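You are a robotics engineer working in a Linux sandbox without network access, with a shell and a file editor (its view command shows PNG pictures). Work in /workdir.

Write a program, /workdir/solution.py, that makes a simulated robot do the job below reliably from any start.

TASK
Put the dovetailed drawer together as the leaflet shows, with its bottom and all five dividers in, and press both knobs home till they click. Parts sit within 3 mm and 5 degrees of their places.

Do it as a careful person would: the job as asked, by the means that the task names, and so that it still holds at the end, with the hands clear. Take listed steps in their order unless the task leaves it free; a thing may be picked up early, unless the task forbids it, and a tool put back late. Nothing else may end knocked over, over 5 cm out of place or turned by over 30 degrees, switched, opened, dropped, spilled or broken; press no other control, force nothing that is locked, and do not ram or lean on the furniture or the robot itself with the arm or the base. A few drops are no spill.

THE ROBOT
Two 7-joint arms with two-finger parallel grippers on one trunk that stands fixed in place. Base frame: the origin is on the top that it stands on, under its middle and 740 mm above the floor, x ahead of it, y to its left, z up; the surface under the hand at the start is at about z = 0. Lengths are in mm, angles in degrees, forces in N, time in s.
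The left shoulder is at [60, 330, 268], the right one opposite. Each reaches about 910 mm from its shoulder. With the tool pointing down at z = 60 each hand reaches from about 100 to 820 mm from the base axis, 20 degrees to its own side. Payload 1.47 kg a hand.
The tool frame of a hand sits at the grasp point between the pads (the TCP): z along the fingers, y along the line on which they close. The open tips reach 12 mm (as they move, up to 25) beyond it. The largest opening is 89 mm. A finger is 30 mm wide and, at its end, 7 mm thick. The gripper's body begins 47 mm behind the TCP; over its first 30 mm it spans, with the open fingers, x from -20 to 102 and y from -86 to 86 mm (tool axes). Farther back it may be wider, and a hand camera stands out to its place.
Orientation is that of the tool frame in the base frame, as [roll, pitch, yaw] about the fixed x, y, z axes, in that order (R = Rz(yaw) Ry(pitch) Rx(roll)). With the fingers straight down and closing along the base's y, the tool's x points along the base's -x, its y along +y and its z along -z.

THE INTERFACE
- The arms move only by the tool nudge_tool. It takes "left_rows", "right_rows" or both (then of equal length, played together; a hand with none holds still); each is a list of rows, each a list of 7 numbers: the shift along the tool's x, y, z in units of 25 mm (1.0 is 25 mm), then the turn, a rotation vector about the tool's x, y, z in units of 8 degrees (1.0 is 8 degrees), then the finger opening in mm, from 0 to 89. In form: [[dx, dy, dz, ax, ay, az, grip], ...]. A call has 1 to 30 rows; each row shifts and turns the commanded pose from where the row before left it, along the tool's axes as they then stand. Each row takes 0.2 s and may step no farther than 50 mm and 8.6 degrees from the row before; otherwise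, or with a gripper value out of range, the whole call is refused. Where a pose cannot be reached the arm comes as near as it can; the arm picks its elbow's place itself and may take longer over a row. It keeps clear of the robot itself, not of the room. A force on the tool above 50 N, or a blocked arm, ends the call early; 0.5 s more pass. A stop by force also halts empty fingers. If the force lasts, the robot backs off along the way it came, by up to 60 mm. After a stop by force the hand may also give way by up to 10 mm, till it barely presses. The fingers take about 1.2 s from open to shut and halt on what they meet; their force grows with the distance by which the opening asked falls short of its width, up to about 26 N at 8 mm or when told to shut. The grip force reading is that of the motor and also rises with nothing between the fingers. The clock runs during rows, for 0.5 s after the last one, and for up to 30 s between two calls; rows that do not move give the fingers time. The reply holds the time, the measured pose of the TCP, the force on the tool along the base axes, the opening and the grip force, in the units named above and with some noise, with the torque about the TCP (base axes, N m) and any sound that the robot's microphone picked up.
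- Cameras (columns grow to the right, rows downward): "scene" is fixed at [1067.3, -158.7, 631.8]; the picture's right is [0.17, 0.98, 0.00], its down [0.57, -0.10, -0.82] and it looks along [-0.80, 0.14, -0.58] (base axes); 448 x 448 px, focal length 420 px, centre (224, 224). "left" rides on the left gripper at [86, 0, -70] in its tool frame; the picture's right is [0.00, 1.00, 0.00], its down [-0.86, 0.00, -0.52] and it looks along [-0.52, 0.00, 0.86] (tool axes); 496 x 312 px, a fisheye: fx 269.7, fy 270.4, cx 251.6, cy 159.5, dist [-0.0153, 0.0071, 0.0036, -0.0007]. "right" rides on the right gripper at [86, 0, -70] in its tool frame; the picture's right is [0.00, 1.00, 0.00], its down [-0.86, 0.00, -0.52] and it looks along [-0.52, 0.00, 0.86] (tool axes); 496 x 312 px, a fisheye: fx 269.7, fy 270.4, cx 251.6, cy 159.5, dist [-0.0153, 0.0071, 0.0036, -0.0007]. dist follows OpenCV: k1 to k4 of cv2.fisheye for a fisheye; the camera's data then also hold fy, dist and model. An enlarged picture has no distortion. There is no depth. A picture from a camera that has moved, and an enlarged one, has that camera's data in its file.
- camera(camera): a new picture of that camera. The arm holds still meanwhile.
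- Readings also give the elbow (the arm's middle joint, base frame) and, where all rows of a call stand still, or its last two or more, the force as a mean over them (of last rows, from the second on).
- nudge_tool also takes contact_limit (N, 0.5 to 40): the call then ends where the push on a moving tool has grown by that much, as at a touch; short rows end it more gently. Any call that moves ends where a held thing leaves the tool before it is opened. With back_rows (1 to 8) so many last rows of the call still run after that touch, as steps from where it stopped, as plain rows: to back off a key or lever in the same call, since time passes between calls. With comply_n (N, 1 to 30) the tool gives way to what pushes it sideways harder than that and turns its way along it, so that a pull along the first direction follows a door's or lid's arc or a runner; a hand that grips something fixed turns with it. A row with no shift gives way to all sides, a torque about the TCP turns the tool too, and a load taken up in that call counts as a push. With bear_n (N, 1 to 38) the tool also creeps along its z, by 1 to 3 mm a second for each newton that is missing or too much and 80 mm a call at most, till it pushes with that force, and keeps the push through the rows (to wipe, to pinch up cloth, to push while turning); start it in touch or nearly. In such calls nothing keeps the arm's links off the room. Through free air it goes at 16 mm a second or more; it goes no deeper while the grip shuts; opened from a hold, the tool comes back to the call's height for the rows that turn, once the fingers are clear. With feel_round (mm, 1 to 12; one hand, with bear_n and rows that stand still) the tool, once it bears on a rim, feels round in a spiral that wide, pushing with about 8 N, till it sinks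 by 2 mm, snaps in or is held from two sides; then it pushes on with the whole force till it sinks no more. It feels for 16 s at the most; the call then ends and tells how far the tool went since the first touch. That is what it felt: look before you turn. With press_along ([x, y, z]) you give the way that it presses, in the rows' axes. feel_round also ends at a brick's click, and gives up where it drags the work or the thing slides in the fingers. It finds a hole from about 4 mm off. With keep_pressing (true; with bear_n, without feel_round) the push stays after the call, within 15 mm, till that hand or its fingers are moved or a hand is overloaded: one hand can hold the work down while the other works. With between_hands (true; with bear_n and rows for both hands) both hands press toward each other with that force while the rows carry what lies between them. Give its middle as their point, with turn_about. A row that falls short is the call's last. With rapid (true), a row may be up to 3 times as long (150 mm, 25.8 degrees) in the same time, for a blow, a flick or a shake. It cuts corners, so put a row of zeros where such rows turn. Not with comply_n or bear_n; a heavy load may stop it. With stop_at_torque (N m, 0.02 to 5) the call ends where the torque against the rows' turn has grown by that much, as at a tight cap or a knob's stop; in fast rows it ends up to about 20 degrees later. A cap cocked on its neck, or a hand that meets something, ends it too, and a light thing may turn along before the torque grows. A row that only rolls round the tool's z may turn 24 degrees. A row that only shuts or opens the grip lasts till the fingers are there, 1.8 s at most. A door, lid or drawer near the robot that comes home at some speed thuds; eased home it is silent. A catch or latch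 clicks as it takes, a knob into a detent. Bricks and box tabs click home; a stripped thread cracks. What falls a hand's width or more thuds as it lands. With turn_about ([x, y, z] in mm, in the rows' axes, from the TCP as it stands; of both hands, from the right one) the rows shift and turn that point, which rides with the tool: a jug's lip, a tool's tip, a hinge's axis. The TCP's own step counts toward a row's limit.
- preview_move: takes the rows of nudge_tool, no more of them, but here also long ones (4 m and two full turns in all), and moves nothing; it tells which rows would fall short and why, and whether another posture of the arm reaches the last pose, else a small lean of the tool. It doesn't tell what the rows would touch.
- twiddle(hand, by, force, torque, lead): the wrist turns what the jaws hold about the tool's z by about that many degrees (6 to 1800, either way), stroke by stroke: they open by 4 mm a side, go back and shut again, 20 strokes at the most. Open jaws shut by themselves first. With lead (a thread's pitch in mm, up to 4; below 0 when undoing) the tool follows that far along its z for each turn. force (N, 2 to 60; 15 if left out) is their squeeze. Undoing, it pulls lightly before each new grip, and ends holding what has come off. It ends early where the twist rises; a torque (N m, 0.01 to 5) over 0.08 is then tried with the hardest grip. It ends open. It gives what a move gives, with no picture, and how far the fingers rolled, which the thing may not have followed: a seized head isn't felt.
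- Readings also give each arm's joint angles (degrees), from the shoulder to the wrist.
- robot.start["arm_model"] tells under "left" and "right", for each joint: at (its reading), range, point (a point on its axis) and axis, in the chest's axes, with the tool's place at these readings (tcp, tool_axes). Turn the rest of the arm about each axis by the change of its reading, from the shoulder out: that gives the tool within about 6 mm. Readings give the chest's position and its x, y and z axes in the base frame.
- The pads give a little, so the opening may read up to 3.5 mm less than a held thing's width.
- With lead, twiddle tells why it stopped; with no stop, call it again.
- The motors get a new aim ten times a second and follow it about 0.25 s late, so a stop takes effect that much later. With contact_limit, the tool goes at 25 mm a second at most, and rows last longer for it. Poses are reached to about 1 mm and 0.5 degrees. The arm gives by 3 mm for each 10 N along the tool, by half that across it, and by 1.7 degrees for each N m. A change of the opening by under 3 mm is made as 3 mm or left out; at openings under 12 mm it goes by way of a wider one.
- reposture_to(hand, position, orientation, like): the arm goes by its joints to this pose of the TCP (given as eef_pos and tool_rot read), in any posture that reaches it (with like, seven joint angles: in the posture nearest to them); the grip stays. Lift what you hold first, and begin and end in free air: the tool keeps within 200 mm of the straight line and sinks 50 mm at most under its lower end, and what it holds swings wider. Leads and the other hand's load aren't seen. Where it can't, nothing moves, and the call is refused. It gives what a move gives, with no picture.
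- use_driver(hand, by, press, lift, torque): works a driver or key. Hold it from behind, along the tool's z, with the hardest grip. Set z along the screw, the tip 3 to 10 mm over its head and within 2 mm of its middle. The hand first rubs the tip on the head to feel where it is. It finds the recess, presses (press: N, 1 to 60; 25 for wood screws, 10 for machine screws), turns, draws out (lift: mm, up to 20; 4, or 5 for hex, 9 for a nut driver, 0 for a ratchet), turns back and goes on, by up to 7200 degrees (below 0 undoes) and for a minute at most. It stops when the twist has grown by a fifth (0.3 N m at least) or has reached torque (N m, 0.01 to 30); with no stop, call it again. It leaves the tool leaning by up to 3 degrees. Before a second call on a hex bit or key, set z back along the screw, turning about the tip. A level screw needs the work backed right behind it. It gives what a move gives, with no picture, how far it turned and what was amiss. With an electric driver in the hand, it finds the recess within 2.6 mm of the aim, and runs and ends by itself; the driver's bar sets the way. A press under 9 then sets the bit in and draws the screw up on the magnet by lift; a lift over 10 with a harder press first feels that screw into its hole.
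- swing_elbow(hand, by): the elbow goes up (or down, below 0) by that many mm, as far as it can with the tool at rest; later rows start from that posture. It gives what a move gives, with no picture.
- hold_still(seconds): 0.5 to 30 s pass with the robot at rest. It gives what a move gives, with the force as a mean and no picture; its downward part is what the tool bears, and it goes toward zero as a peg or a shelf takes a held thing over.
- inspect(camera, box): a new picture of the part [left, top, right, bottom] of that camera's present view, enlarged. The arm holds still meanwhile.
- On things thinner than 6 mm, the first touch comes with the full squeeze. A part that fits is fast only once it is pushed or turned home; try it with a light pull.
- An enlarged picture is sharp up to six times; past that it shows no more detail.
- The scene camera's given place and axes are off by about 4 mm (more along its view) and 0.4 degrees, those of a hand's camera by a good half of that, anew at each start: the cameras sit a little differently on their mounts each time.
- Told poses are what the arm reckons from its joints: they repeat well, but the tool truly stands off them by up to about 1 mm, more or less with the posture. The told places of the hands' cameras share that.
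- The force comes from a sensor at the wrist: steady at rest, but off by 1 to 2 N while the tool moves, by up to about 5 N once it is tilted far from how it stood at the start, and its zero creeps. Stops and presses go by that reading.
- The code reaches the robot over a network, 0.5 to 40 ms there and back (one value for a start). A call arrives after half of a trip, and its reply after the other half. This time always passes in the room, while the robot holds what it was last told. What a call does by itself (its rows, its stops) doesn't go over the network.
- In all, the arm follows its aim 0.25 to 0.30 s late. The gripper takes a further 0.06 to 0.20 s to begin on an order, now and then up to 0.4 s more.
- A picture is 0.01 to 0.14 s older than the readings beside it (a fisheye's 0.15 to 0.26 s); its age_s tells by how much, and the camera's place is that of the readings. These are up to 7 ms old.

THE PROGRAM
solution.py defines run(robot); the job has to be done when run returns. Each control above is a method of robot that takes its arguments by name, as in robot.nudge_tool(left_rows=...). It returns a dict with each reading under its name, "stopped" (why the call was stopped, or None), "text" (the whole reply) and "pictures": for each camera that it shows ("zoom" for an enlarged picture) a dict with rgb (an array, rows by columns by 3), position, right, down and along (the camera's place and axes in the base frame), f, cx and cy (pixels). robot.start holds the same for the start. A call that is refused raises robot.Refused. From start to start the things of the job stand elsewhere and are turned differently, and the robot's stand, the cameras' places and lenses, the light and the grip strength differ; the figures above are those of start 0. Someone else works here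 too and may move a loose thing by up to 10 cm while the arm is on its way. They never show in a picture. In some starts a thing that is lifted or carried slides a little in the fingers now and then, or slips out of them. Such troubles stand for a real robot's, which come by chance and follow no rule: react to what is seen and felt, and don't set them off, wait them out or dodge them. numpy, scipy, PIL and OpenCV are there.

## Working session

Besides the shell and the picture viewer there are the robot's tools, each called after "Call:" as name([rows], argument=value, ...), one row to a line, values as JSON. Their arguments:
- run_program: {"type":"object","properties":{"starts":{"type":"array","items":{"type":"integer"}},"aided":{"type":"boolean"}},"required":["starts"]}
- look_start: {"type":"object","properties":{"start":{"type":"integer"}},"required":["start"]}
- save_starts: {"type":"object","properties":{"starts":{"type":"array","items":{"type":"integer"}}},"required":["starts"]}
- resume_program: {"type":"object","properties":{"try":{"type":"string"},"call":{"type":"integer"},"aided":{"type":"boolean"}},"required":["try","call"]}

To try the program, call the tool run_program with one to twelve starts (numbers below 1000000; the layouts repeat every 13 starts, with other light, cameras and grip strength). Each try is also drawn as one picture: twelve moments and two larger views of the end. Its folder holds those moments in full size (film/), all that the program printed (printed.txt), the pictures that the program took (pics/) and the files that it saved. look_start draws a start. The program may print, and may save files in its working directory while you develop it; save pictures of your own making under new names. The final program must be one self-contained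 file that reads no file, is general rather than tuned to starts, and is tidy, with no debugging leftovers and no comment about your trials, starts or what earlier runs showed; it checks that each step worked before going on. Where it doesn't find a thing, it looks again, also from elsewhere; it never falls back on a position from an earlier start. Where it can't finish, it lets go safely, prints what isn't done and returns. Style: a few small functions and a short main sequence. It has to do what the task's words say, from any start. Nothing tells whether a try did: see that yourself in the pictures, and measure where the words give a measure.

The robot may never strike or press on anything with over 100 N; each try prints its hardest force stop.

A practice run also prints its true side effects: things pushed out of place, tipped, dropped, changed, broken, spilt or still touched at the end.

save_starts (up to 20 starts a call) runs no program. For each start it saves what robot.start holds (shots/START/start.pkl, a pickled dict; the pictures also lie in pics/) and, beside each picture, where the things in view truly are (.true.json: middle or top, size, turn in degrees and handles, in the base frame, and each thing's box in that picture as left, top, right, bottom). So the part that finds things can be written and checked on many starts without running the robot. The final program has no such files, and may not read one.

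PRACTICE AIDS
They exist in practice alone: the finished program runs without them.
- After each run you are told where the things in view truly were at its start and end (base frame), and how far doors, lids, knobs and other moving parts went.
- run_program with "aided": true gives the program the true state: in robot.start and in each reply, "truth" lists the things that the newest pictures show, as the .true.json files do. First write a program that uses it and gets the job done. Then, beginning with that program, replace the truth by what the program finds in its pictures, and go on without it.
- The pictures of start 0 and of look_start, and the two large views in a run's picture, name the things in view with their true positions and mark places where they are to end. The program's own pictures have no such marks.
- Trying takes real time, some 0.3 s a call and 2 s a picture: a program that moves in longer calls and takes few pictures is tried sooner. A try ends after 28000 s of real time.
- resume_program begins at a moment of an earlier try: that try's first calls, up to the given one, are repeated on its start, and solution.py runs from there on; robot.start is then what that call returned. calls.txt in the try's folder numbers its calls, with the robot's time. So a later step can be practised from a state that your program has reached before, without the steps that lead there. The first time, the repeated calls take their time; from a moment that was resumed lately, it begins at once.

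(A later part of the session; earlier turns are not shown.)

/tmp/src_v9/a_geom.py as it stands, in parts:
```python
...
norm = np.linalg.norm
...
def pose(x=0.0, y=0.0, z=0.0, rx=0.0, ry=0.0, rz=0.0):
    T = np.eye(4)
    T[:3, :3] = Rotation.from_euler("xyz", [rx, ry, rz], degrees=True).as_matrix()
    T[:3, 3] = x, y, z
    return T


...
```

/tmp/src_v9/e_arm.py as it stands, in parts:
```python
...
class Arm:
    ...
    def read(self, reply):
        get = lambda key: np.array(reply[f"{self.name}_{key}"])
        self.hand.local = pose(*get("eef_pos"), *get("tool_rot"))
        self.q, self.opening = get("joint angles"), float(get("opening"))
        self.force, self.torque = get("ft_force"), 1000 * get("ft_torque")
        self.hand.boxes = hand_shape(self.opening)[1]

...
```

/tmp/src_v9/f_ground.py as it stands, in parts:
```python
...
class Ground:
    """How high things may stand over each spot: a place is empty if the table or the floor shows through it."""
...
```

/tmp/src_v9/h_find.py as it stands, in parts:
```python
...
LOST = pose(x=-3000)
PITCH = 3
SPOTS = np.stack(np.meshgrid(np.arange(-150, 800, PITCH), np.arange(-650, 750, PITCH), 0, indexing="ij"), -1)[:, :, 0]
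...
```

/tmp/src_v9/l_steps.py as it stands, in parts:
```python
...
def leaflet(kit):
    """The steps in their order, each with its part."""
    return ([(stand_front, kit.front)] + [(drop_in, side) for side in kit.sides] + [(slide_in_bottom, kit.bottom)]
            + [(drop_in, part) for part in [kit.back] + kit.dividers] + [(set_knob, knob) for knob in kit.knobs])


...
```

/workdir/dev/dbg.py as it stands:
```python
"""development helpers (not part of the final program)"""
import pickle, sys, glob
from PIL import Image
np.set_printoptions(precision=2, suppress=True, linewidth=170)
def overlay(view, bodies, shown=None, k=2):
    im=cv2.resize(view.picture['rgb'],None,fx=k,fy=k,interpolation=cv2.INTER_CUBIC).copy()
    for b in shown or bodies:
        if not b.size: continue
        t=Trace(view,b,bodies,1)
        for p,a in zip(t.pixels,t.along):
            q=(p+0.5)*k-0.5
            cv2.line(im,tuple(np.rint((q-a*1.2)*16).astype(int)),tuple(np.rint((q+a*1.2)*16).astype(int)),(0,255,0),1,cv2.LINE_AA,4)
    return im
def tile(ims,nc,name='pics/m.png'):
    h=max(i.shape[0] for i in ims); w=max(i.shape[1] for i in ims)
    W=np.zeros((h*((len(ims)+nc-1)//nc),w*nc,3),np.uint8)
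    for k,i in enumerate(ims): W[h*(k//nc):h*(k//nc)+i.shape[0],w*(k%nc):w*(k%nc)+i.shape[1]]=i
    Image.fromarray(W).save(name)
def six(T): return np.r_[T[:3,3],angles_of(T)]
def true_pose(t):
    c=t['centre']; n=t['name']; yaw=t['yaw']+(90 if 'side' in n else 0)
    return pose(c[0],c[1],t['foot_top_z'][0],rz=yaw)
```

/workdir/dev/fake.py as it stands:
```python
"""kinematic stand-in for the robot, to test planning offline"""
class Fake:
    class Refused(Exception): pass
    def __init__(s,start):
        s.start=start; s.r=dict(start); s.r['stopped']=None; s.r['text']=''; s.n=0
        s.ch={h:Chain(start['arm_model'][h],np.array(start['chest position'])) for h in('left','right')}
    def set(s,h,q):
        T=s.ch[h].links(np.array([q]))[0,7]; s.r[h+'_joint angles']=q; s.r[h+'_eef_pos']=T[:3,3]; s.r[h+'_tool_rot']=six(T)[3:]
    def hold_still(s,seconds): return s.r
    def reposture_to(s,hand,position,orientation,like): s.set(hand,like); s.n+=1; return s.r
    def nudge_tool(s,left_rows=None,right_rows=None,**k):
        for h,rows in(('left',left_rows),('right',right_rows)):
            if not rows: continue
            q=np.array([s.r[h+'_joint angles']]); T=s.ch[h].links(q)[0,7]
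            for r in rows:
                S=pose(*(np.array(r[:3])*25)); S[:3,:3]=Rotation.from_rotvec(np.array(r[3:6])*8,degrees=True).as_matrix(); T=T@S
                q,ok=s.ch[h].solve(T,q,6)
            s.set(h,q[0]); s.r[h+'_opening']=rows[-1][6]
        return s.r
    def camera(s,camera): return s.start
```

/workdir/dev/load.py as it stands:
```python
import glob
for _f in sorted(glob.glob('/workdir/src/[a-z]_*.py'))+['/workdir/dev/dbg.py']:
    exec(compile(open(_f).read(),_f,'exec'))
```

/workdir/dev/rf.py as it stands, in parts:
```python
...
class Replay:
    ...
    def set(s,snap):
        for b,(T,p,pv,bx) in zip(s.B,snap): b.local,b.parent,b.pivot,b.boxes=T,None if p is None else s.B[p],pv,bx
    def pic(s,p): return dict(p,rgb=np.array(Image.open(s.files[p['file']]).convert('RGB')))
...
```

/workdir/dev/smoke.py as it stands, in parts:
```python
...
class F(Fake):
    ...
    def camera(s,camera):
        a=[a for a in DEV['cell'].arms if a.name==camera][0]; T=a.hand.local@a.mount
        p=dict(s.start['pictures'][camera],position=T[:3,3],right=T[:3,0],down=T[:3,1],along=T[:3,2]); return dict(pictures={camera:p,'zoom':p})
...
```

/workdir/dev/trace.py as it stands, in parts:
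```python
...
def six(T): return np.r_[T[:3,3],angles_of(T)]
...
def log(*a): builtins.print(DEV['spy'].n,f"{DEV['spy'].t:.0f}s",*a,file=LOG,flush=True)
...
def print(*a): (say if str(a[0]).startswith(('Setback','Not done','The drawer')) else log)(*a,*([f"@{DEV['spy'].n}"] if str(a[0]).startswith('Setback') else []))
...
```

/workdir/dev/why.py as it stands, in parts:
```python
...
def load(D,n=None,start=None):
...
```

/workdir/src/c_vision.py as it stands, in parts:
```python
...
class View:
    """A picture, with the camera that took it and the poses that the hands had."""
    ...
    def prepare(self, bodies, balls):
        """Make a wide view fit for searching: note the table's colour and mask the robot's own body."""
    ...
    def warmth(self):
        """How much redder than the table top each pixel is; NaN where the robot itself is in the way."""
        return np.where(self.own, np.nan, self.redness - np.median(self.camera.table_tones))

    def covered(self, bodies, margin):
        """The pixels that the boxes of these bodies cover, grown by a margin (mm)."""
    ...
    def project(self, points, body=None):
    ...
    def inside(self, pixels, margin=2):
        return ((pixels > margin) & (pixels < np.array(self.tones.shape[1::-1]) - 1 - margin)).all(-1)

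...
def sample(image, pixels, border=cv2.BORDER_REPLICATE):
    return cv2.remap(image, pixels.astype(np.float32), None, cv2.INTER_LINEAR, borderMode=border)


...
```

```bash
cd /workdir; cat mont.py; ls runs/040_start117/pics | awk -F_ '$1>=870 && $1<=970' | grep png | tr '\n' ' '; sed -n 885,910p runs/040_start117/log.txt | cut -c1-260
```

```text
import sys
from PIL import Image, ImageDraw
out=sys.argv[1]; nc=int(sys.argv[2]); fs=sys.argv[3:]
ims=[Image.open(f).convert('RGB') for f in fs]
w=max(i.width for i in ims); h=max(i.height for i in ims)
W=Image.new('RGB',(w*nc,h*((len(ims)+nc-1)//nc)))
for k,i in enumerate(ims):
    ImageDraw.Draw(i).text((3,3),fs[k].split('/')[-1],fill=(255,255,0))
    W.paste(i,(w*(k%nc),h*(k//nc)))
W.save(out)
870_left.png 876_left.png 880_left.png 883_left.png 890_right.png 894_right.png 897_right.png 901_right.png 904_right.png 907_right.png 910_right.png 919_right.png 920_zoom.png 921_zoom.png 928_right.png 929_zoom.png 930_zoom.png 936_right.png 937_zoom.png 938_zoom.png 946_left.png 947_zoom.png 948_zoom.png 958_right.png 959_zoom.png 960_zoom.png 966_right.png 967_zoom.png 968_zoom.png 784 1030s    nudge r n3 limNone pos [ 358.4 -217.9  188.6] rot [-179.7   -0.3    0.2] F [-0.8 -0.2 -0.2] M [0.02, -0.1, 0.0] o 16.8 q [ 26 -28  -5 150  -3  58  23]   
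784 1030s << drop_in long divider 
784 1030s >> drop_in short divider
784 1030s >> pick right short divider
785 1032s    nudge r n1 limNone pos [ 358.5 -217.9  188.7] rot [-179.7   -0.2    0.2] F [-0.8 -0.1 -0.2] M [0.0, -0.1, 0.01] o 22.8 q [ 26 -28  -6 150  -3  58  23]   
786 1033s    repos l n0 limNone pos [397.8 101.  382.2] rot [156.6  11.8  30. ] F [1.  0.6 1.3] M [0.04, 0.11, -0.05] o 0.0 q [ 25 -24  -2 122  23  72  50]   
787 1035s    repos l n0 limNone pos [317.9 330.1 505.7] rot [180.   -3.1  -0.1] F [0.6 0.6 1.2] M [-0.05, 0.08, 0.01] o 0.0 q [  0 -33   0 100   0 110   0]   
788 1037s    repos r n0 limNone pos [158.3  74.8 189.1] rot [179.6   0.   23. ] F [-0.5  0.   0.4] M [0.02, -0.06, 0.01] o 22.8 q [ 66  -7  10 132   1  56  52]   
792 1038s FIT#58 3 views; short divider: moved [-0.7 -1.4 -0.4  0.2 -0.  -0. ];
792 1038s        short divider 0.97 
793 1039s    nudge r n4 limNone pos [158.9  72.9  94.3] rot [179.9   0.   22.9] F [-0.8  0.1  0.2] M [-0.02, -0.11, 0.01] o 22.8 q [ 65   2  12 139  -1  39  54]   
797 1040s FIT#59 3 views; short divider: moved [-0.   0.2 -0.3 -0.  -0.  -0.1];
797 1040s        short divider 0.97 
798 1041s    nudge r n1 limNone pos [158.7  72.4  88.5] rot [179.9   0.   22.9] F [-0.7 -0.1  0. ] M [0.01, -0.09, 0.0] o 22.8 q [ 65   3  12 139  -1  38  54]   
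799 1044s    nudge r n10 lim5 pos [158.9  72.9  58.5] rot [179.9   0.   22.9] F [-0.7 -0.4  0. ] M [0.06, -0.09, 0.0] o 22.8 q [ 65   7  11 140  -3  33  55]   
800 1044s    nudge r n1 limNone pos [158.9  72.8  58.4] rot [179.9  -0.1  22.9] F [-0.9 -0.3 -0.1] M [0.03, -0.12, 0.01] o 22.8 q [ 65   7  11 140  -3  33  55]   
801 1046s    nudge r n1 limNone pos [158.9  72.8  58.4] rot [179.9  -0.1  22.9] F [-0.7 -0.4  0.2] M [0.05, -0.1, 0.01] o 4.8 q [ 65   7  11 140  -3  33  55]   
802 1047s    nudge r n5 limNone pos [159.3  72.9  83.1] rot [179.9  -0.1  22.9] F [-0.9 -0.2 -0.2] M [0.01, -0.13, 0.01] o 4.8 q [ 64   4  12 139  -1  37  54]   
803 1049s    nudge r n4 limNone pos [159.1  72.6 187.3] rot [-180.    -0.1   23. ] F [-0.9 -0.2  0. ] M [0.02, -0.11, 0.0] o 0.0 q [ 63  -8  12 132   2  55  52] stopped in row 4 (right hand): the held thing left the tool; the commanded pose is now the measured
803 1049s Setback: the short divider has slipped out of the right hand. @803
803 1049s >> stand_clear
804 1051s    repos r n0 limNone pos [ 437.3 -306.2  358.5] rot [179.8  -1.9 -23.4] F [-0.9 -0.3  0. ] M [0.02, -0.11, 0.0] o 0.0 q [ -3 -21   6 116   1  82  26]   
805 1053s    repos r n0 limNone pos [ 148.3 -572.8  505.1] rot [-180.    -3.1  -70. ] F [-0.6 -0.2  0. ] M [0.03, -0.07, 0.01] o 0.0 q [-69 -33   0 100   0 110   0]   
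805 1053s << stand_clear 
805 1053s >> take_stock
806 1055s    nudge r n2 limNone pos [ 148.4 -572.7  505. ] rot [179.9  -3.  -69.9] F [-1.  -0.5  0.2] M [0.07, -0.14, 0.01] o 88.4 q [-69 -33   0 100   0 110   0]   
```

View /workdir/runs/040_start117/film.png

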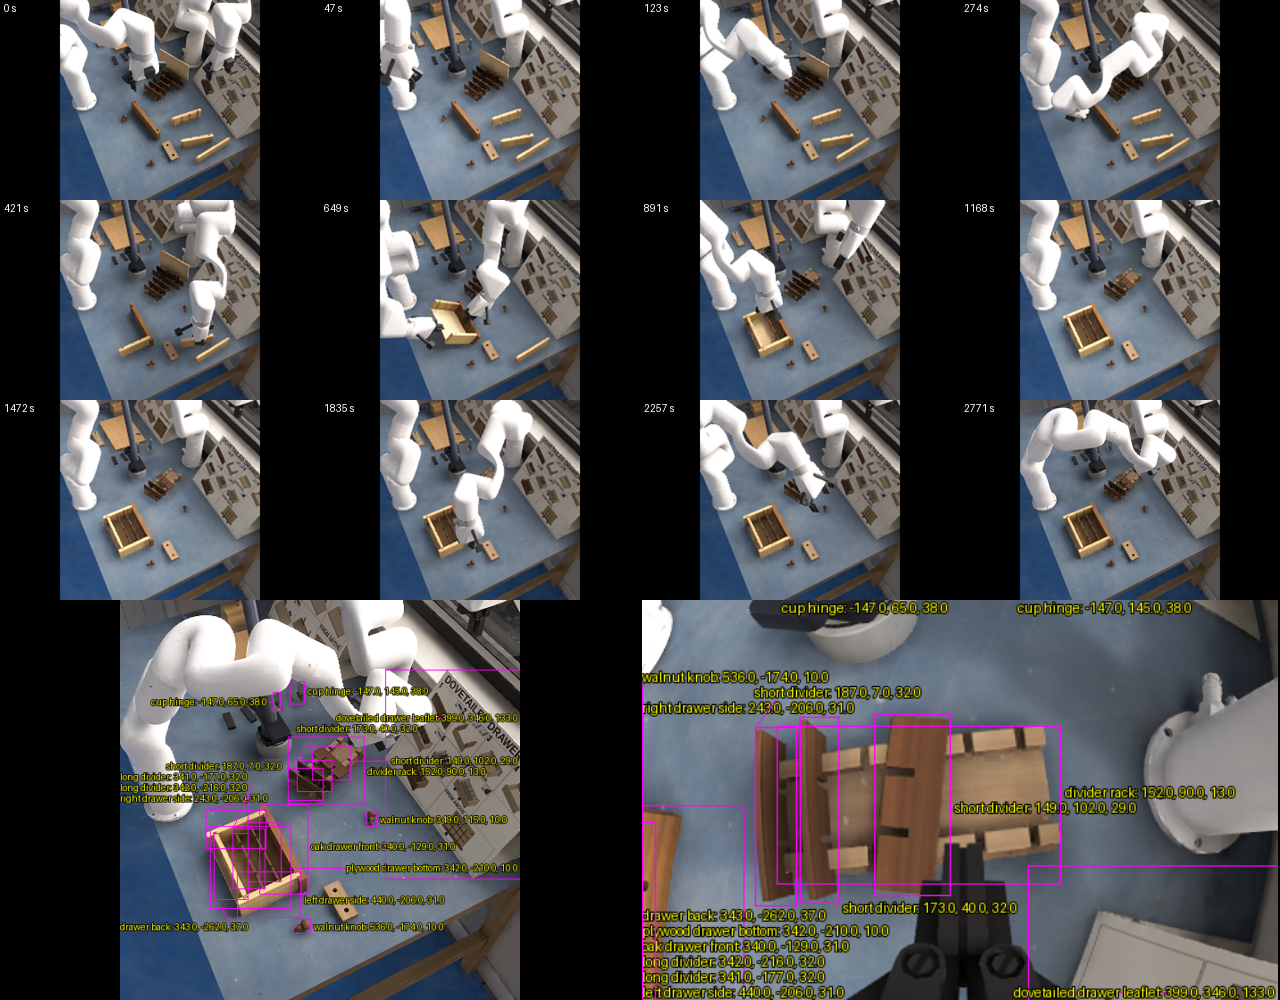

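```bash
cd /workdir; ls runs | sed 's/_start.*//' | uniq -c | tr '\n' ';'; echo; for d in runs/0[23][0-8]_* runs/029_* runs/040_*; do grep -H "slipped out" $d/printed.txt 2>/dev/null; done | sed 's#runs/##;s#/printed.txt:Setback: the##' | sort -u | head -50
```

```text
      1 002;      1 003;      1 004;      1 005;      1 006;      1 007;      1 008;      1 009;      1 010;      1 011;      1 012;     12 013;     12 014;      2 015;      2 016;      1 017;      3 018;      1 019;      1 020;      1 021;      1 022;      3 023;      3 024;      1 025;      1 026;      6 027;      1 028;     12 029;      1 030;      1 031;      1 032;     12 033;      1 034;     12 035;      1 036;      3 037;     12 038;     12 039;     12 040;
027_start42 short divider has slipped out of the left hand. @1994
029_start48 right side has slipped out of the left hand. @289
033_start64 right side has slipped out of the left hand. @254
035_start81 knob has slipped out of the left hand. @1438
038_start82 right side has slipped out of the left hand. @288
038_start83 front has slipped out of the left hand. @203
038_start83 knob has slipped out of the right hand. @1396
038_start85 back has slipped out of the left hand. @472
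038_start85 back has slipped out of the left hand. @706
038_start92 right side has slipped out of the right hand. @272
040_start109 front has slipped out of the left hand. @165
040_start114 back has slipped out of the right hand. @462
040_start117 short divider has slipped out of the right hand. @803
040_start118 back has slipped out of the right hand. @667
```

```bash
cd /workdir; for d in runs/039_*; do echo "$d: $(grep -E 'DROP|STOCK|Setback|Not done|The drawer' $d/printed.txt | cut -c1-110 | head -6 | tr '\n' '|')"; done; ls runs/039_start96
```

```text
runs/039_start100: Setback: the bottom does not go in. @447|Setback: the bottom does not go in. @590|DROP long divider 968 [355.8 201.4 161.3]|Setback: the long divider has slipped out of the left hand. @971|
runs/039_start101: DROP short divider 969 [195.2 122.6 162.4]|Setback: the short divider has slipped out of the right hand. @972|STOCK 1135 ['short divider']|Setback: the short divider is not to be seen. @1135|STOCK 1286 ['short divider']|Setback: the short divider is not to be seen. @1286|
runs/039_start102: Setback: the bottom does not go in. @446|DROP long divider 662 [336.  -65.4 168.2]|Setback: the long divider has slipped out of the right hand. @665|STOCK 847 ['long divider']|Setback: the long divider is not to be seen. @847|
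runs/039_start103: DROP bottom 331 [317.2  13.7 306.3]|Setback: the bottom has slipped out of the left hand. @334|STOCK 521 ['bottom']|Setback: the bottom is not to be seen. @521|STOCK 681 ['bottom']|Setback: the bottom is not to be seen. @681|
runs/039_start104: DROP long divider 566 [339.4 -38.1 202. ]|Setback: the long divider has slipped out of the right hand. @569|STOCK 680 []|The drawer is together, and both knobs are home.|
runs/039_start105: DROP bottom 389 [395.2 200.8 123.3]|Setback: the bottom has slipped out of the left hand. @392|STOCK 552 ['rack', 'bottom', 'long divider', 'long divider', 'short divider', 'short divider', 'short divider'|Setback: the bottom is not to be seen. @552|STOCK 708 ['rack', 'bottom', 'long divider', 'long divider', 'short divider', 'short divider', 'short divider'|Setback: the bottom is not to be seen. @708|
runs/039_start106: DROP bottom 368 [454.4 -59.4 374.5]|Setback: the bottom has slipped out of the right hand. @371|STOCK 504 []|Setback: no arm can bring the bottom to its place. @504|STOCK 624 []|Setback: no arm can bring the bottom to its place. @624|
runs/039_start95: DROP long divider 557 [440.5 218.2 162.5]|Setback: the long divider has slipped out of the right hand. @560|STOCK 667 []|The drawer is together, and both knobs are home.|
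runs/039_start96: DROP long divider 656 [344.1 -29.4 163.6]|Setback: the long divider has slipped out of the right hand. @659|STOCK 835 ['long divider']|Setback: the long divider is not to be seen. @835|STOCK 973 ['long divider']|Setback: the long divider is not to be seen. @973|
runs/039_start97: DROP short divider 781 [332.7 164.5 161. ]|Setback: the short divider has slipped out of the left hand. @784|STOCK 958 ['short divider']|Setback: the short divider is not to be seen. @958|STOCK 1127 ['short divider']|Setback: the short divider is not to be seen. @1127|
runs/039_start98: DROP short divider 874 [ 420.8 -111.8  231.8]|Setback: the short divider has slipped out of the right hand. @877|STOCK 1049 []|Setback: the fingers meet something on their way to the short divider. @1063|STOCK 1191 []|Setback: the fingers meet something on their way to the short divider. @1204|
runs/039_start99: Setback: the left side has slipped out of the right hand. @179|STOCK 327 []|Setback: the back has slipped out of the left hand. @664|STOCK 759 []|DROP short divider 1106 [314.5 133.8 177.3]|Setback: the short divider has slipped out of the right hand. @1109|
calls.txt
film
film.png
fits.pkl
ground_144.pkl
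ground_835.pkl
ground_973.pkl
log.txt
pics
printed.txt
solution.py
start.pkl
state_144.pkl
state_175.pkl
state_246.pkl
state_323.pkl
state_465.pkl
state_531.pkl
state_632.pkl
state_835.pkl
state_973.pkl
views.pkl
```

```bash
cd /workdir; python3 - <<'E'
from PIL import Image, ImageDraw
import glob
R=['039_start96','039_start97','039_start98','039_start99','039_start100','039_start101','039_start102','039_start103','039_start105','039_start106','027_start42','040_start117']
W=Image.new('RGB',(4*400,3*400))
for k,r in enumerate(R):
    f=sorted(glob.glob(f'runs/{r}/film/*.png'))[-1]
    im=Image.open(f).convert('RGB'); 
    im=im.crop((50,60,370,380)).resize((400,400),Image.LANCZOS); ImageDraw.Draw(im).text((3,3),r,fill=(255,255,0))
    W.paste(im,(400*(k%4),400*(k//4)))
W.save('pics/m.png')
E
cat dev/rf.py; cat dev/smoke.py | head -60
```

```text
"""replay of logged fits: Replay(run).at(i) -> views,bodies,free,search"""
import os; os.environ['OPENBLAS_NUM_THREADS']='1'
exec(open('/workdir/dev/load.py').read()); exec(open('/workdir/dev/fake.py').read())
class Replay:
    def __init__(s,d):
        s.d=glob.glob(f'/workdir/runs/{d}')[0]; s.cell=Cell(Fake(pickle.load(open(s.d+'/start.pkl','rb')))); s.kit=Kit(); s.cell.parts=s.kit.parts
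        s.B=s.kit.parts+[s.kit.drawer]+[x for a in s.cell.arms for x in(a.hand,a.camera,a.witness)]; s.F=pickle.load(open(s.d+'/fits.pkl','rb'))
        calls=[l.split() for l in open(s.d+'/calls.txt')]; shots=[int(c[0]) for c in calls if c[3] in('camera','inspect')]
        fs=sorted((f for f in glob.glob(s.d+'/pics/*.png') if '/000_' not in f),key=lambda f:int(os.path.basename(f).split('_')[0]))
        if 'runs/018' in s.d:
            ref=[int(l.split()[0]) for l in open(s.d+'/log.txt') if 'REFUSED' in l]
            for r in ref: shots=[n+(n>=r) for n in shots]
        shots=shots[-len(fs):]; s.files={f"{n:03d}_{os.path.basename(f)[:-4].split('_')[1]}":f for n,f in zip(shots,fs)}
    def set(s,snap):
        for b,(T,p,pv,bx) in zip(s.B,snap): b.local,b.parent,b.pivot,b.boxes=T,None if p is None else s.B[p],pv,bx
    def pic(s,p): return dict(p,rgb=np.array(Image.open(s.files[p['file']]).convert('RGB')))
    def at(s,i,when='after'):
        f=s.F[i]; s.set(f[when])
        return [View(s.pic(p),s.B[c],{s.B[h]:T for h,T in H.items()}) for p,c,H in f['views']],s.cell.bodies,{s.B[k]:u for k,u in f['free'].items()},f['search']
if __name__=='__main__':
    os.path.exists('pics/m.png') and os.remove('pics/m.png')
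    R=Replay(sys.argv[1]); ims=[]
    for i in map(int,sys.argv[2:]):
        V,B,free,_=R.at(i); sh=[b for b in B if len(b.points) and any(b.rides(f) for f in free)]
        ims+=[overlay(v,B,sh,1) for v in V]
    tile(ims,min(3,len(ims)))
"""smoke.py start: runs the built solution against a kinematic stand-in, with the stock taken from the cache"""
import os,sys; os.environ['OPENBLAS_NUM_THREADS']='1'
S=int(sys.argv[1]); os.makedirs(f'/tmp/smoke{S}',exist_ok=True); os.chdir(f'/tmp/smoke{S}')
import pickle
exec(compile(open('/workdir/solution.py').read(),'/workdir/solution.py','exec'))
exec(open('/workdir/dev/fake.py').read())
import glob; D=f'/workdir/runs/014_start{S}' if S<39 else sorted(d for d in glob.glob(f"/workdir/runs/*_start{S}") if glob.glob(d+'/ground*.pkl'))[0]; st=pickle.load(open(D+'/start.pkl','rb'))
class F(Fake):
    def nudge_tool(s,left_rows=None,right_rows=None,**k):
        c=DEV['cell']; s.r['stopped']=None; s.r['text']=''; s.r['heard']=''
        for arm,rows in zip(c.arms,(left_rows,right_rows)):
            if not rows: continue
            if k.get('contact_limit')==3 and len(rows)>10:
                rows=rows[:-9]; s.r['stopped']='touch'
            if k.get('contact_limit',0)>20: s.r['heard']='snap'; s.r['stopped']='touch'; rows=rows[:-12]
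            Fake.nudge_tool(s,**{arm.name+'_rows':rows})
            T=pose(*s.r[arm.name+'_eef_pos'],*s.r[arm.name+'_tool_rot']); tip=apply(T,(0,0,20))
            for p in c.parts:
                if p.name!='rack' and any(((apply(inv(p.world()),tip)>lo-5)&(apply(inv(p.world()),tip)<hi+5)).all() for lo,hi in p.boxes): s.r[arm.name+'_opening']=max(rows[-1][6],span(p,inv(p.world())@T))
            if arm.held: s.r[arm.name+'_opening']=max(rows[-1][6],span(arm.held,inv(arm.held.local)) if arm.held.size else 18)
        return s.r
    def hold_still(s,seconds): s.r['stopped']=None; return s.r
    def reposture_to(s,**k): s.r['stopped']=None; return Fake.reposture_to(s,**k)
    def camera(s,camera):
        a=[a for a in DEV['cell'].arms if a.name==camera][0]; T=a.hand.local@a.mount
        p=dict(s.start['pictures'][camera],position=T[:3,3],right=T[:3,0],down=T[:3,1],along=T[:3,2]); return dict(pictures={camera:p,'zoom':p})
    def inspect(s,camera,box): return s.camera(camera)
def take_stock(c,kit):
    A={a.name:a for a in c.arms}; c.parts=kit.parts
    if S<39:
        c.views=[View(p,A[h].camera,{A[n].hand:T for n,T in H.items()}) for p,h,H in pickle.load(open(D+'/views.pkl','rb'))]
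        for v in c.views: v.prepare([c.stand]+[a.hand for a in c.arms],[(p[:3],p[3]) for a in c.arms for p in a.tubes[:4]])
        for p,T in zip(kit.parts+[a.camera for a in c.arms],pickle.load(open(f'/tmp/stock_014_{S}.pkl','rb'))):
            if p is not kit.bottom: p.local=T
        c.ground=Ground(c.room,c.views,kit.parts)
    else:
        Z=pickle.load(open(min(glob.glob(D+'/state_*.pkl'),key=lambda f:int(f.split('_')[-1][:-4])),'rb'))
        for b,(T,p,pv,bx) in zip(kit.parts,Z["bodies"]):
            if b is not kit.bottom: b.local,b.pivot=T,pv
        c.ground.__dict__.update({k:v.astype(float) if v.dtype==np.float32 else v for k,v in pickle.load(open(min(glob.glob(D+'/ground*.pkl'),key=lambda f:(len(f),f)),'rb')).items()})
    c.choose_homes()
    builtins.print('homes',*[a.chain.links(a.home[None])[0,7,:2,3].round() for a in c.arms],end=' ')
    for a in c.arms: c.robot.r.set(a.name,a.home); a.read(c.robot.r.r); a.aim=a.hand.local
def _fit(views,bodies,free,search=0,shown=None): return {b:np.ones(50,bool) for b in (shown or [b for b in bodies if any(b.rides(f) for f in free) and len(b.points)])}
_bw=best_way
def best_way(cell,kit,site,part,bodies,picks):
    w=_bw(cell,kit,site,part,bodies,picks)
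    if DEV.get('on') and DEV.get('site'): builtins.print(f'{part.name[:9]}:{w.cost:.0f}{w.picker.name[0] if w.arm else ""}{w.arm.name[0] if w.arm else ""}',end=' ')
    return w
_cs=choose_site
def choose_site(*a): DEV['site']=0; r=_cs(*a); DEV['site']=1; return r
DEV['max']=0
_w=_Cell.watch
def watch(s,arm,*a): _w(s,arm,*a); builtins.print('' if arm.other.watching else 'NOWATCH',end='')
_Cell.watch=watch
CASES=[]
_r2=Arm.route
def route2(s,goal,attempt=0):
    if not attempt and DEV.get('on'):
        c=DEV['cell']; B=everything()
```

View /workdir/pics/m.png

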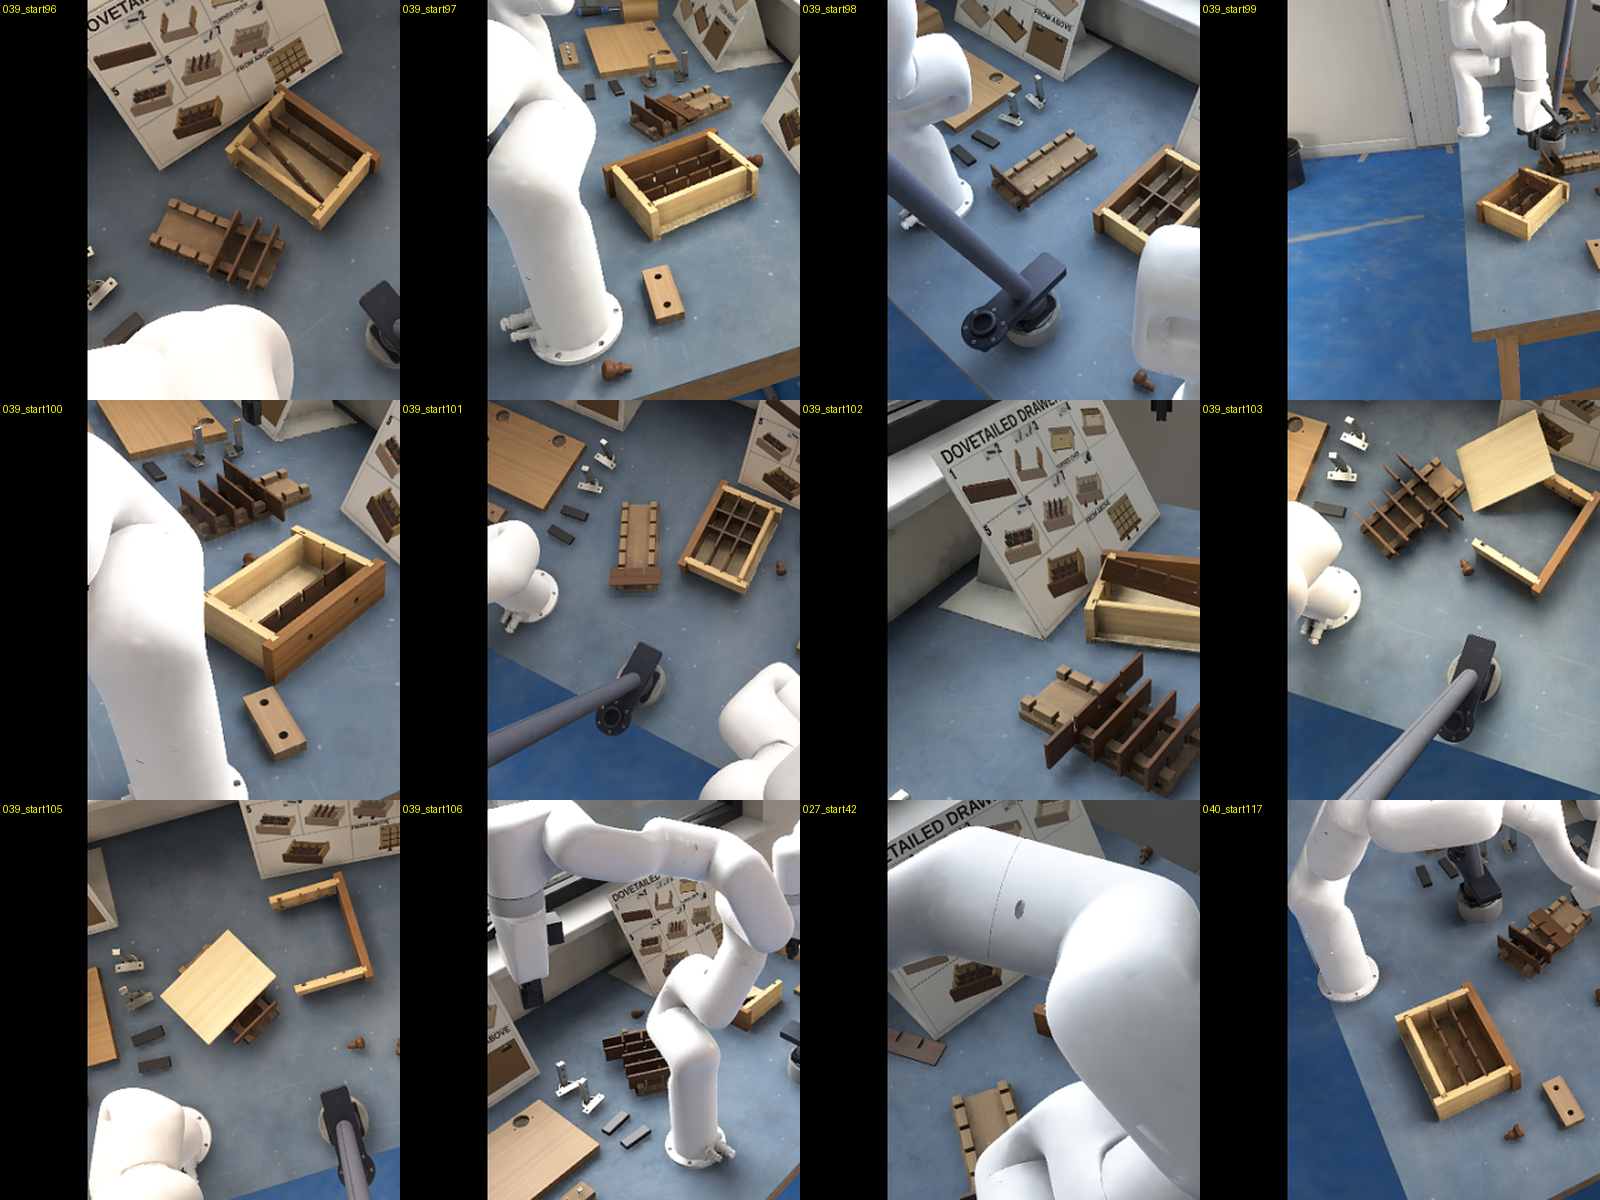

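```bash
cd /workdir; cat dev/load.py dev/fake.py; cat runs/039_start96/printed.txt | tail -12; head -5 runs/039_start96/calls.txt; cat dev/ed.py
```

```text
import glob
for _f in sorted(glob.glob('/workdir/src/[a-z]_*.py'))+['/workdir/dev/dbg.py']:
    exec(compile(open(_f).read(),_f,'exec'))
"""kinematic stand-in for the robot, to test planning offline"""
class Fake:
    class Refused(Exception): pass
    def __init__(s,start):
        s.start=start; s.r=dict(start); s.r['stopped']=None; s.r['text']=''; s.n=0
        s.ch={h:Chain(start['arm_model'][h],np.array(start['chest position'])) for h in('left','right')}
    def set(s,h,q):
        T=s.ch[h].links(np.array([q]))[0,7]; s.r[h+'_joint angles']=q; s.r[h+'_eef_pos']=T[:3,3]; s.r[h+'_tool_rot']=six(T)[3:]
    def hold_still(s,seconds): return s.r
    def reposture_to(s,hand,position,orientation,like): s.set(hand,like); s.n+=1; return s.r
    def nudge_tool(s,left_rows=None,right_rows=None,**k):
        for h,rows in(('left',left_rows),('right',right_rows)):
            if not rows: continue
            q=np.array([s.r[h+'_joint angles']]); T=s.ch[h].links(q)[0,7]
            for r in rows:
                S=pose(*(np.array(r[:3])*25)); S[:3,:3]=Rotation.from_rotvec(np.array(r[3:6])*8,degrees=True).as_matrix(); T=T@S
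                q,ok=s.ch[h].solve(T,q,6)
            s.set(h,q[0]); s.r[h+'_opening']=rows[-1][6]
        return s.r
    def camera(s,camera): return s.start
DROP long divider 656 [344.1 -29.4 163.6]
Setback: the long divider has slipped out of the right hand. @659
STOCK 835 ['long divider']
Setback: the long divider is not to be seen. @835
STOCK 973 ['long divider']
Setback: the long divider is not to be seen. @973
ENDED 973 SystemError('too many setbacks')
calls 973 t 1432.1
1 1.4 s nudge_tool
2 2.4 s hold_still
3 2.4 s camera
4 3.4 s nudge_tool
5 4.4 s hold_still
"""editing helpers that warn instead of stopping"""
def sub(f,a,b):
    s=open(f).read()
    if a not in s: print('MISSING',f,a[:70]); return
    open(f,'w').write(s.replace(a,b,1))
def cut(f,a,b,new):
    s=open(f).read()
    if a not in s or (b and b not in s[s.index(a):]): print('MISSING',f,a[:70]); return
    i=s.index(a); j=s.index(b,i) if b else len(s); open(f,'w').write(s[:i]+new+s[j:])
```

```bash
cd /workdir; cat dev/dbg.py; cat > dev/case.py <<'E'
"""Case(run): the last survey of a run, with what was known after it"""
exec(open('/workdir/dev/rf.py').read().split("if __name__")[0])
import re
class Case(Replay):
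    def __init__(s,d):
        super().__init__(d)
        st=sorted(glob.glob(s.d+'/state_*.pkl'),key=lambda f:int(f.split('_')[-1][:-4]))
        lines=open(s.d+'/log.txt').read().split('\n')
        i,l=[(i,l) for i,l in enumerate(lines) if re.search('(divider|bottom) has slipped',l)][-1]; s.n=int(l.split()[0])
        s.drop=np.array(re.search(r'pos \[(.*?)\]',[x for x in lines[:i] if ' pos [' in x][-1]).group(1).split(),float)
        name=re.search('the (.*) has slipped',l).group(1)
        before=pickle.load(open([f for f in st if int(f.split('_')[-1][:-4])<s.n][-1],'rb')); S=pickle.load(open(st[-1],'rb')); s.S=S
        s.set(before['bodies']); s.part=[p for _,p in leaflet(s.kit) if p.parent is not s.kit.drawer][0]; assert s.part.name==name
        rack=s.kit.rack.local
        s.set(S['bodies']); s.kit.rack.local=rack
        for b in s.B:
            if b.local[0,3]<-2900: b.local=LOST
        s.found=s.part.local; s.part.local=LOST; s.part.parent=None
        A={a.name:a for a in s.cell.arms}
        for a,x in zip(s.cell.arms,S['arms']): a.aim,a.grip,a.mount,a.home,a.camera.table_tones=x
        s.views=[]
        for p,h,H,own in pickle.load(open(s.d+'/views.pkl','rb')):
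            v=View(s.pic(p),A[h].camera,{A[n].hand:T for n,T in H.items()}); v.prepare([],[]); v.own=np.unpackbits(own)[:v.own.size].reshape(v.own.shape)>0; s.views.append(v)
        s.cell.views=s.views
        s.cell.ground=Ground(s.cell.room,s.views,s.kit.parts)
RUNS=['039_start96','039_start97','039_start98','039_start101','039_start102','039_start103','039_start105','039_start106','040_start117','039_start95','039_start104']
E
cat > /tmp/c1.py <<'E'
exec(open('/workdir/dev/case.py').read())
rows=[]
for r in RUNS[:9]:
    C=Case(r); print(r,C.part.name,C.drop,len(C.views))
    P=C.drop*(1,1,0)+(0,0,30)
    v=min(C.views,key=lambda v:norm(v.picture['position']-P)); px=v.project([P])[0]
    rgb=cv2.GaussianBlur(v.picture['rgb'].astype(np.float32),(0,0),0.8); L=np.log(rgb+8)
    rg=L[...,0]-L[...,1]; gb=L[...,1]-L[...,2]; tab=(abs(v.warmth())<0.05); rg0,gb0,l0=np.median(rg[tab]),np.median(gb[tab]),np.median(L[...,1][tab])
    ims=[v.picture['rgb']]+[cv2.applyColorMap(np.clip(x*255,0,255).astype(np.uint8),cv2.COLORMAP_TURBO)[...,::-1] for x in((rg-rg0)/0.8,(gb-gb0)/0.8,(L[...,1]-l0+1.2)/2.4)]
    M=np.float32([[1.3,0,100-1.3*px[0]],[0,1.3,85-1.3*px[1]]])
    rows.append(np.vstack([cv2.warpAffine(np.ascontiguousarray(i),M,(200,170)) for i in ims]))
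Image.fromarray(np.hstack(rows)).save('/workdir/pics/m.png')
E
python3 /tmp/c1.py
```

```text
"""development helpers (not part of the final program)"""
import pickle, sys, glob
from PIL import Image
np.set_printoptions(precision=2, suppress=True, linewidth=170)
def overlay(view, bodies, shown=None, k=2):
    im=cv2.resize(view.picture['rgb'],None,fx=k,fy=k,interpolation=cv2.INTER_CUBIC).copy()
    for b in shown or bodies:
        if not b.size: continue
        t=Trace(view,b,bodies,1)
        for p,a in zip(t.pixels,t.along):
            q=(p+0.5)*k-0.5
            cv2.line(im,tuple(np.rint((q-a*1.2)*16).astype(int)),tuple(np.rint((q+a*1.2)*16).astype(int)),(0,255,0),1,cv2.LINE_AA,4)
    return im
def tile(ims,nc,name='pics/m.png'):
    h=max(i.shape[0] for i in ims); w=max(i.shape[1] for i in ims)
    W=np.zeros((h*((len(ims)+nc-1)//nc),w*nc,3),np.uint8)
    for k,i in enumerate(ims): W[h*(k//nc):h*(k//nc)+i.shape[0],w*(k%nc):w*(k%nc)+i.shape[1]]=i
    Image.fromarray(W).save(name)
def six(T): return np.r_[T[:3,3],angles_of(T)]
def true_pose(t):
    c=t['centre']; n=t['name']; yaw=t['yaw']+(90 if 'side' in n else 0)
    return pose(c[0],c[1],t['foot_top_z'][0],rz=yaw)
039_start96 long divider [362.5 -27.  190.8] 17
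039_start97 short divider [333.1 164.8 188.2] 19
039_start98 short divider [ 419.6 -111.7  257.8] 16
039_start101 short divider [195.6 123.2 189.4] 20
039_start102 long divider [353.  -58.8 195.2] 16
039_start103 bottom [300.2  15.1 381. ] 16
039_start105 bottom [381.5 216.7 197.5] 20
039_start106 bottom [463.3 -83.1 448.3] 17
040_start117 short divider [159.1  72.6 187.3] 14
```

View /workdir/pics/m.png

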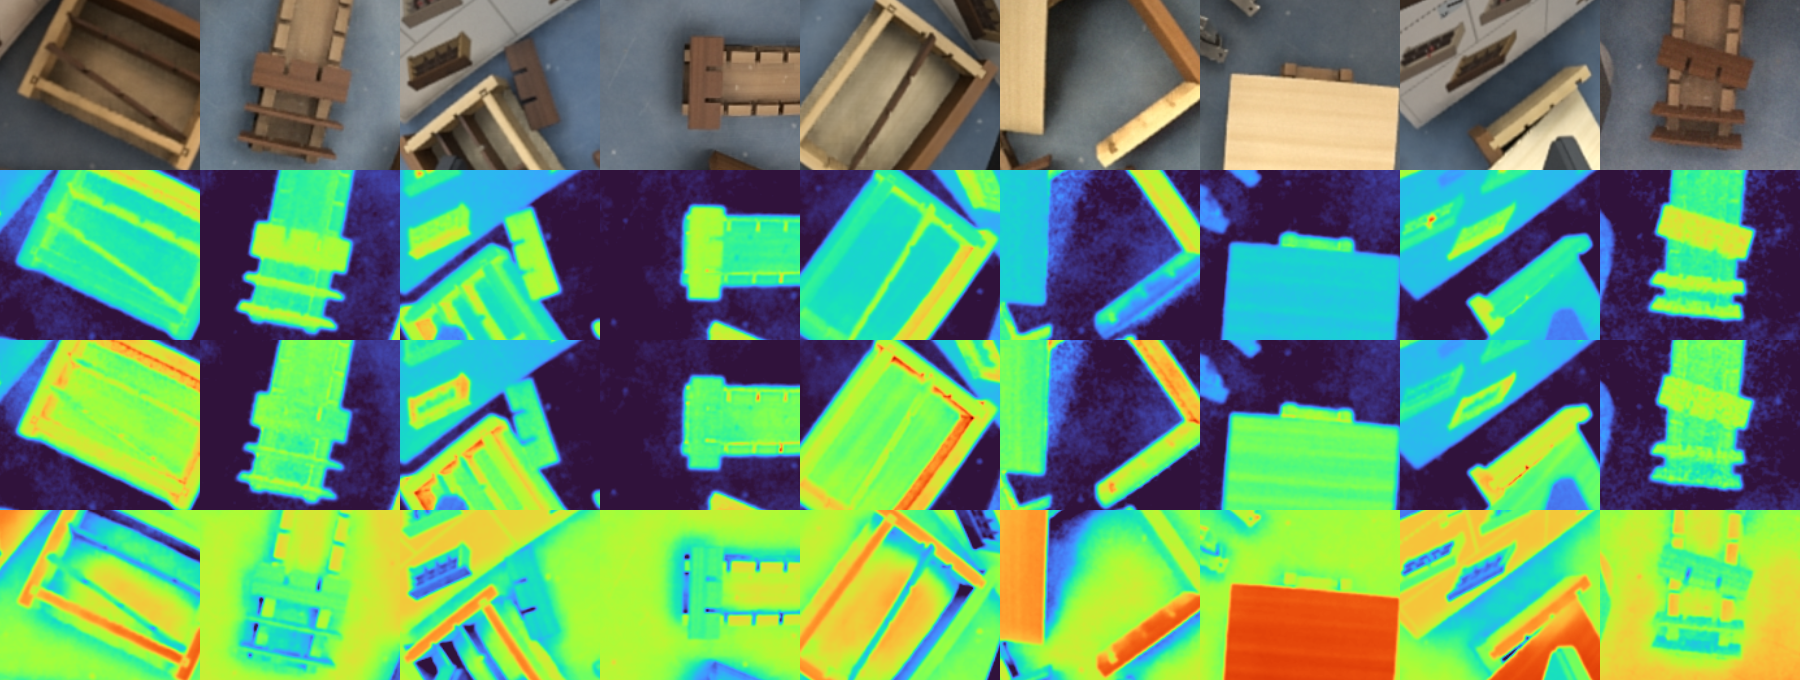

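```bash
cd /workdir; cat > /tmp/tum.py <<'E'
import time
def likeness(cell, part):
    """For each point of a grid over the table, how well the views agree that it has the part's colour (-1 to 1)."""
    walnut = "divider" in part.name
    alike = [p for p in cell.parts if p is not part and (not walnut or p.name.endswith(("divider", "front", "knob")))]
    total, count = np.zeros((2, 32, *SPOTS.shape[:2]), np.float32)
    for view in cell.views:
        logs = np.log(cv2.GaussianBlur(view.picture["rgb"].astype(np.float32), (0, 0), 0.8) + 8)
        tint = logs @ np.float32((1, -1.5, 0.5) if walnut else (0.5, 0, -0.5))
        table = abs(view.warmth()) < 0.1
        if table.sum()<100: continue
        image = np.clip((tint - np.median(tint[table]) - 0.17) / 0.08, -1, 1) * ~view.covered(alike, 1)
        image[view.own] = np.nan
        steep = norm(SPOTS - view.picture["position"], axis=2) < 1.4 * view.picture["position"][2]
        for k in range(len(total)):
            pixels = view.project(SPOTS[steep] + (0, 0, k * PITCH))
            px=np.zeros((*steep.shape,2)); px[steep]=pixels
            value = sample(image, px)
            seen = view.inside(px) & ~np.isnan(value)
            total[k] += np.where(seen, value, 0)
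            count[k] += seen
    return np.moveaxis(total / (count + 0.5), 0, -1)

def tumbled(cell, part, count=5, field=None):
    field, rng = likeness(cell, part) if field is None else field, np.random.default_rng(0)
    half = np.array(part.size) / 2
    net = np.array([(x, 0, z) for x in np.linspace(-1, 1, 9) for z in np.linspace(-1, 1, 3 if half[2]<50 else 7)])
    rim = net[abs(net).max(1) == 1]
    points = np.vstack([net * (half - 5), rim * (half + 5)])
    worth = np.r_[np.full(len(net), 1 / len(net)), np.full(len(rim), -0.6 / len(rim))]
    def score(x):
        at = x[:, None, :3] + points @ Rotation.from_euler("xyz", x[:, 3:], degrees=True).as_matrix().transpose(0, 2, 1)
        cells = np.clip(np.rint((at - SPOTS[0, 0]) / PITCH).astype(int), 0, np.array(field.shape) - 1)
        return field[tuple(cells.T)].T @ worth - np.maximum(-5 - at[..., 2].min(1), 0) / 20
    cells = np.argwhere(field > 0.3)
    x = np.hstack([rng.choice(cells, 20000) * PITCH + SPOTS[0, 0], rng.uniform(-1, 1, (20000, 3)) * (90, 35, 90)])
    best = score(x)
    for keep, steps in ((20000, 6), (3000, 40), (400, 200)):
        order = np.argsort(-best)[:keep]
        x, best = x[order], best[order]
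        for _ in range(steps):
            new = x + rng.normal(size=x.shape) * (10, 10, 10, 25, 8, 8) * rng.choice((0, 0.2, 1), x.shape)
            value = score(new)
            x[value > best], best = new[value > best], np.maximum(value, best)
    found = []
    for k in np.argsort(-best):
        if len(found) < count and all(norm(x[k, :3] - y[:3]) > 20 for y, _ in found):
            found.append((x[k], best[k]))
    return found
E
cat > /tmp/c2.py <<'E'
exec(open('/workdir/dev/case.py').read()); exec(open('/tmp/tum.py').read())
ims=[]
for r in sys.argv[2:]:
    C=Case(r); t=time.time(); F=likeness(C.cell,C.part); t1=time.time(); H=tumbled(C.cell,C.part,field=F); print(r,C.part.name,C.drop,f'{t1-t:.1f} {time.time()-t1:.1f}',six(C.found@pose(*C.part.middle)))
    for x,s in H[:4]: print('    ',x.round(),round(s,2))
    C.part.local=pose(*H[0][0])@pose(*-C.part.middle); P=H[0][0][:3]
    col=[]
    for v in sorted(C.views,key=lambda v:norm(v.picture['position']-P))[:3]:
        px=v.project([P])[0]; im=overlay(v,C.cell.bodies,[C.part],2); col.append(cv2.warpAffine(im,np.float32([[1,0,150-2*px[0]],[0,1,130-2*px[1]]]),(300,260)))
    ims.append(np.vstack(col))
Image.fromarray(np.hstack(ims)).save(sys.argv[1])
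E
python3 /tmp/c2.py pics/m.png 039_start96 039_start97 039_start98 039_start101 039_start102 > /tmp/o1 & python3 /tmp/c2.py pics/m2.png 039_start103 039_start105 039_start106 040_start117 039_start95 039_start104 > /tmp/o2; wait; cat /tmp/o1 /tmp/o2
```

```text
039_start96 long divider [362.5 -27.  190.8] 11.2 3.3 [-3000.     0.    20.     0.    -0.     0.]
     [343. -31.  60.   0. -13.   7.] 0.58
     [ 116. -683.  128. -110.   -6.  -90.] 0.57
     [ 116. -682.   98.  -70.    5.   90.] 0.56
     [ 117. -673.  150.  -61.   25.  -91.] 0.56
039_start97 short divider [333.1 164.8 188.2] 14.5 3.8 [-3000.     0.    20.     0.    -0.     0.]
     [339. 169.  27. -91.  -0. -67.] 1.11
     [345. 163.  50. -88.  26. -69.] 0.84
     [ -55. -585.   62.  -88.  -33.  -75.] 0.74
     [336. 180.  54. -76. -39. -63.] 0.73
039_start98 short divider [ 419.6 -111.7  257.8] 10.5 3.0 [ 403.08 -142.97    2.5    90.07    0.    -14.78]
     [ 401. -145.   11.  -81.    6.  -13.] 1.06
     [ 404. -680.   76.  -94.  -15.   84.] 0.61
     [ 265. -680.   48.  -91.    5.   88.] 0.6
     [ -77. -595.   19.   93.  -22.  -79.] 0.6
039_start101 short divider [195.6 123.2 189.4] 15.3 3.0 [-3000.     0.    20.     0.    -0.     0.]
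     [199. 127.  24. -94.  -0. -62.] 1.23
     [202. 134.  45. -89. -23. -57.] 0.98
     [192. 148.  30.  84. -29. -59.] 0.9
     [211. 115.  41.  91.  40. -75.] 0.87
039_start102 long divider [353.  -58.8 195.2] 12.2 3.8 [-3000.     0.    20.     0.    -0.     0.]
     [ -61. -666.   67.  -57.  -14.  -82.] 0.72
     [ -48. -675.  107.  -27.   23.   90.] 0.7
     [ -75. -658.   42.  -58.  -21.  -78.] 0.69
     [ -67. -645.   58.  -58.  -17.  -82.] 0.68
039_start103 bottom [300.2  15.1 381. ] 10.4 7.0 [-3000.      0.     71.5     0.     -0.      0. ]
     [297. 531.  26. -79.  -7.  -1.] 1.05
     [421.  79.  46. -85. -25. -58.] 1.02
     [295. 523.  48. -61.  -3.   0.] 0.97
     [271. 558.  14.  90.  -3.  91.] 0.95
039_start105 bottom [381.5 216.7 197.5] 15.2 7.5 [-3000.      0.     71.5     0.     -0.      0. ]
     [347. 481.  24. -80.  -6.  -0.] 0.97
     [323. 508.  13. -89.   2. -90.] 0.97
     [387. 508.   9.  90.   1.  90.] 0.96
     [343. 479.  47. -67.  -9.   3.] 0.9
039_start106 bottom [463.3 -83.1 448.3] 12.5 8.9 [ 325.08 -106.65    2.5   -90.     -0.      0.25]
     [299. 532.  24. -79.  -7.   1.] 1.07
     [294. 525.  44. 120.  -4.   1.] 1.0
     [273. 557.  11. -94.   0.  90.] 0.94
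     [325. -87.  44.  92. -22.  89.] 0.94
040_start117 short divider [159.1  72.6 187.3] 10.2 3.5 [-3000.     0.    20.     0.    -0.     0.]
     [150. 102.  31.  97.   2.  11.] 1.13
039_start95 long divider [446.4 201.3 189.2] 12.4 3.2 [441.31 218.06  32.     0.    -0.   -71.56]
     [440. 218.  34.  -1.   2. -71.] 0.71
     [  70. -653.   55. -106.  -23.   73.] 0.55
     [  79. -671.   68. -105.  -17.   78.] 0.55
     [  91. -673.  122.   33.   29.  -90.] 0.54
039_start104 long divider [334.8 -19.7 227.8] 8.6 3.3 [350.44 -17.7    2.5   90.    -0.   114.5 ]
     [352. -20.   2. -92.   0. -66.] 1.24
     [343.  -2.   5. -86.   1. -66.] 1.09
     [361. -43.  -1. -93.  -0. -66.] 1.08
     [868. -34.  87.  96.  -2.  -0.] 0.94
```

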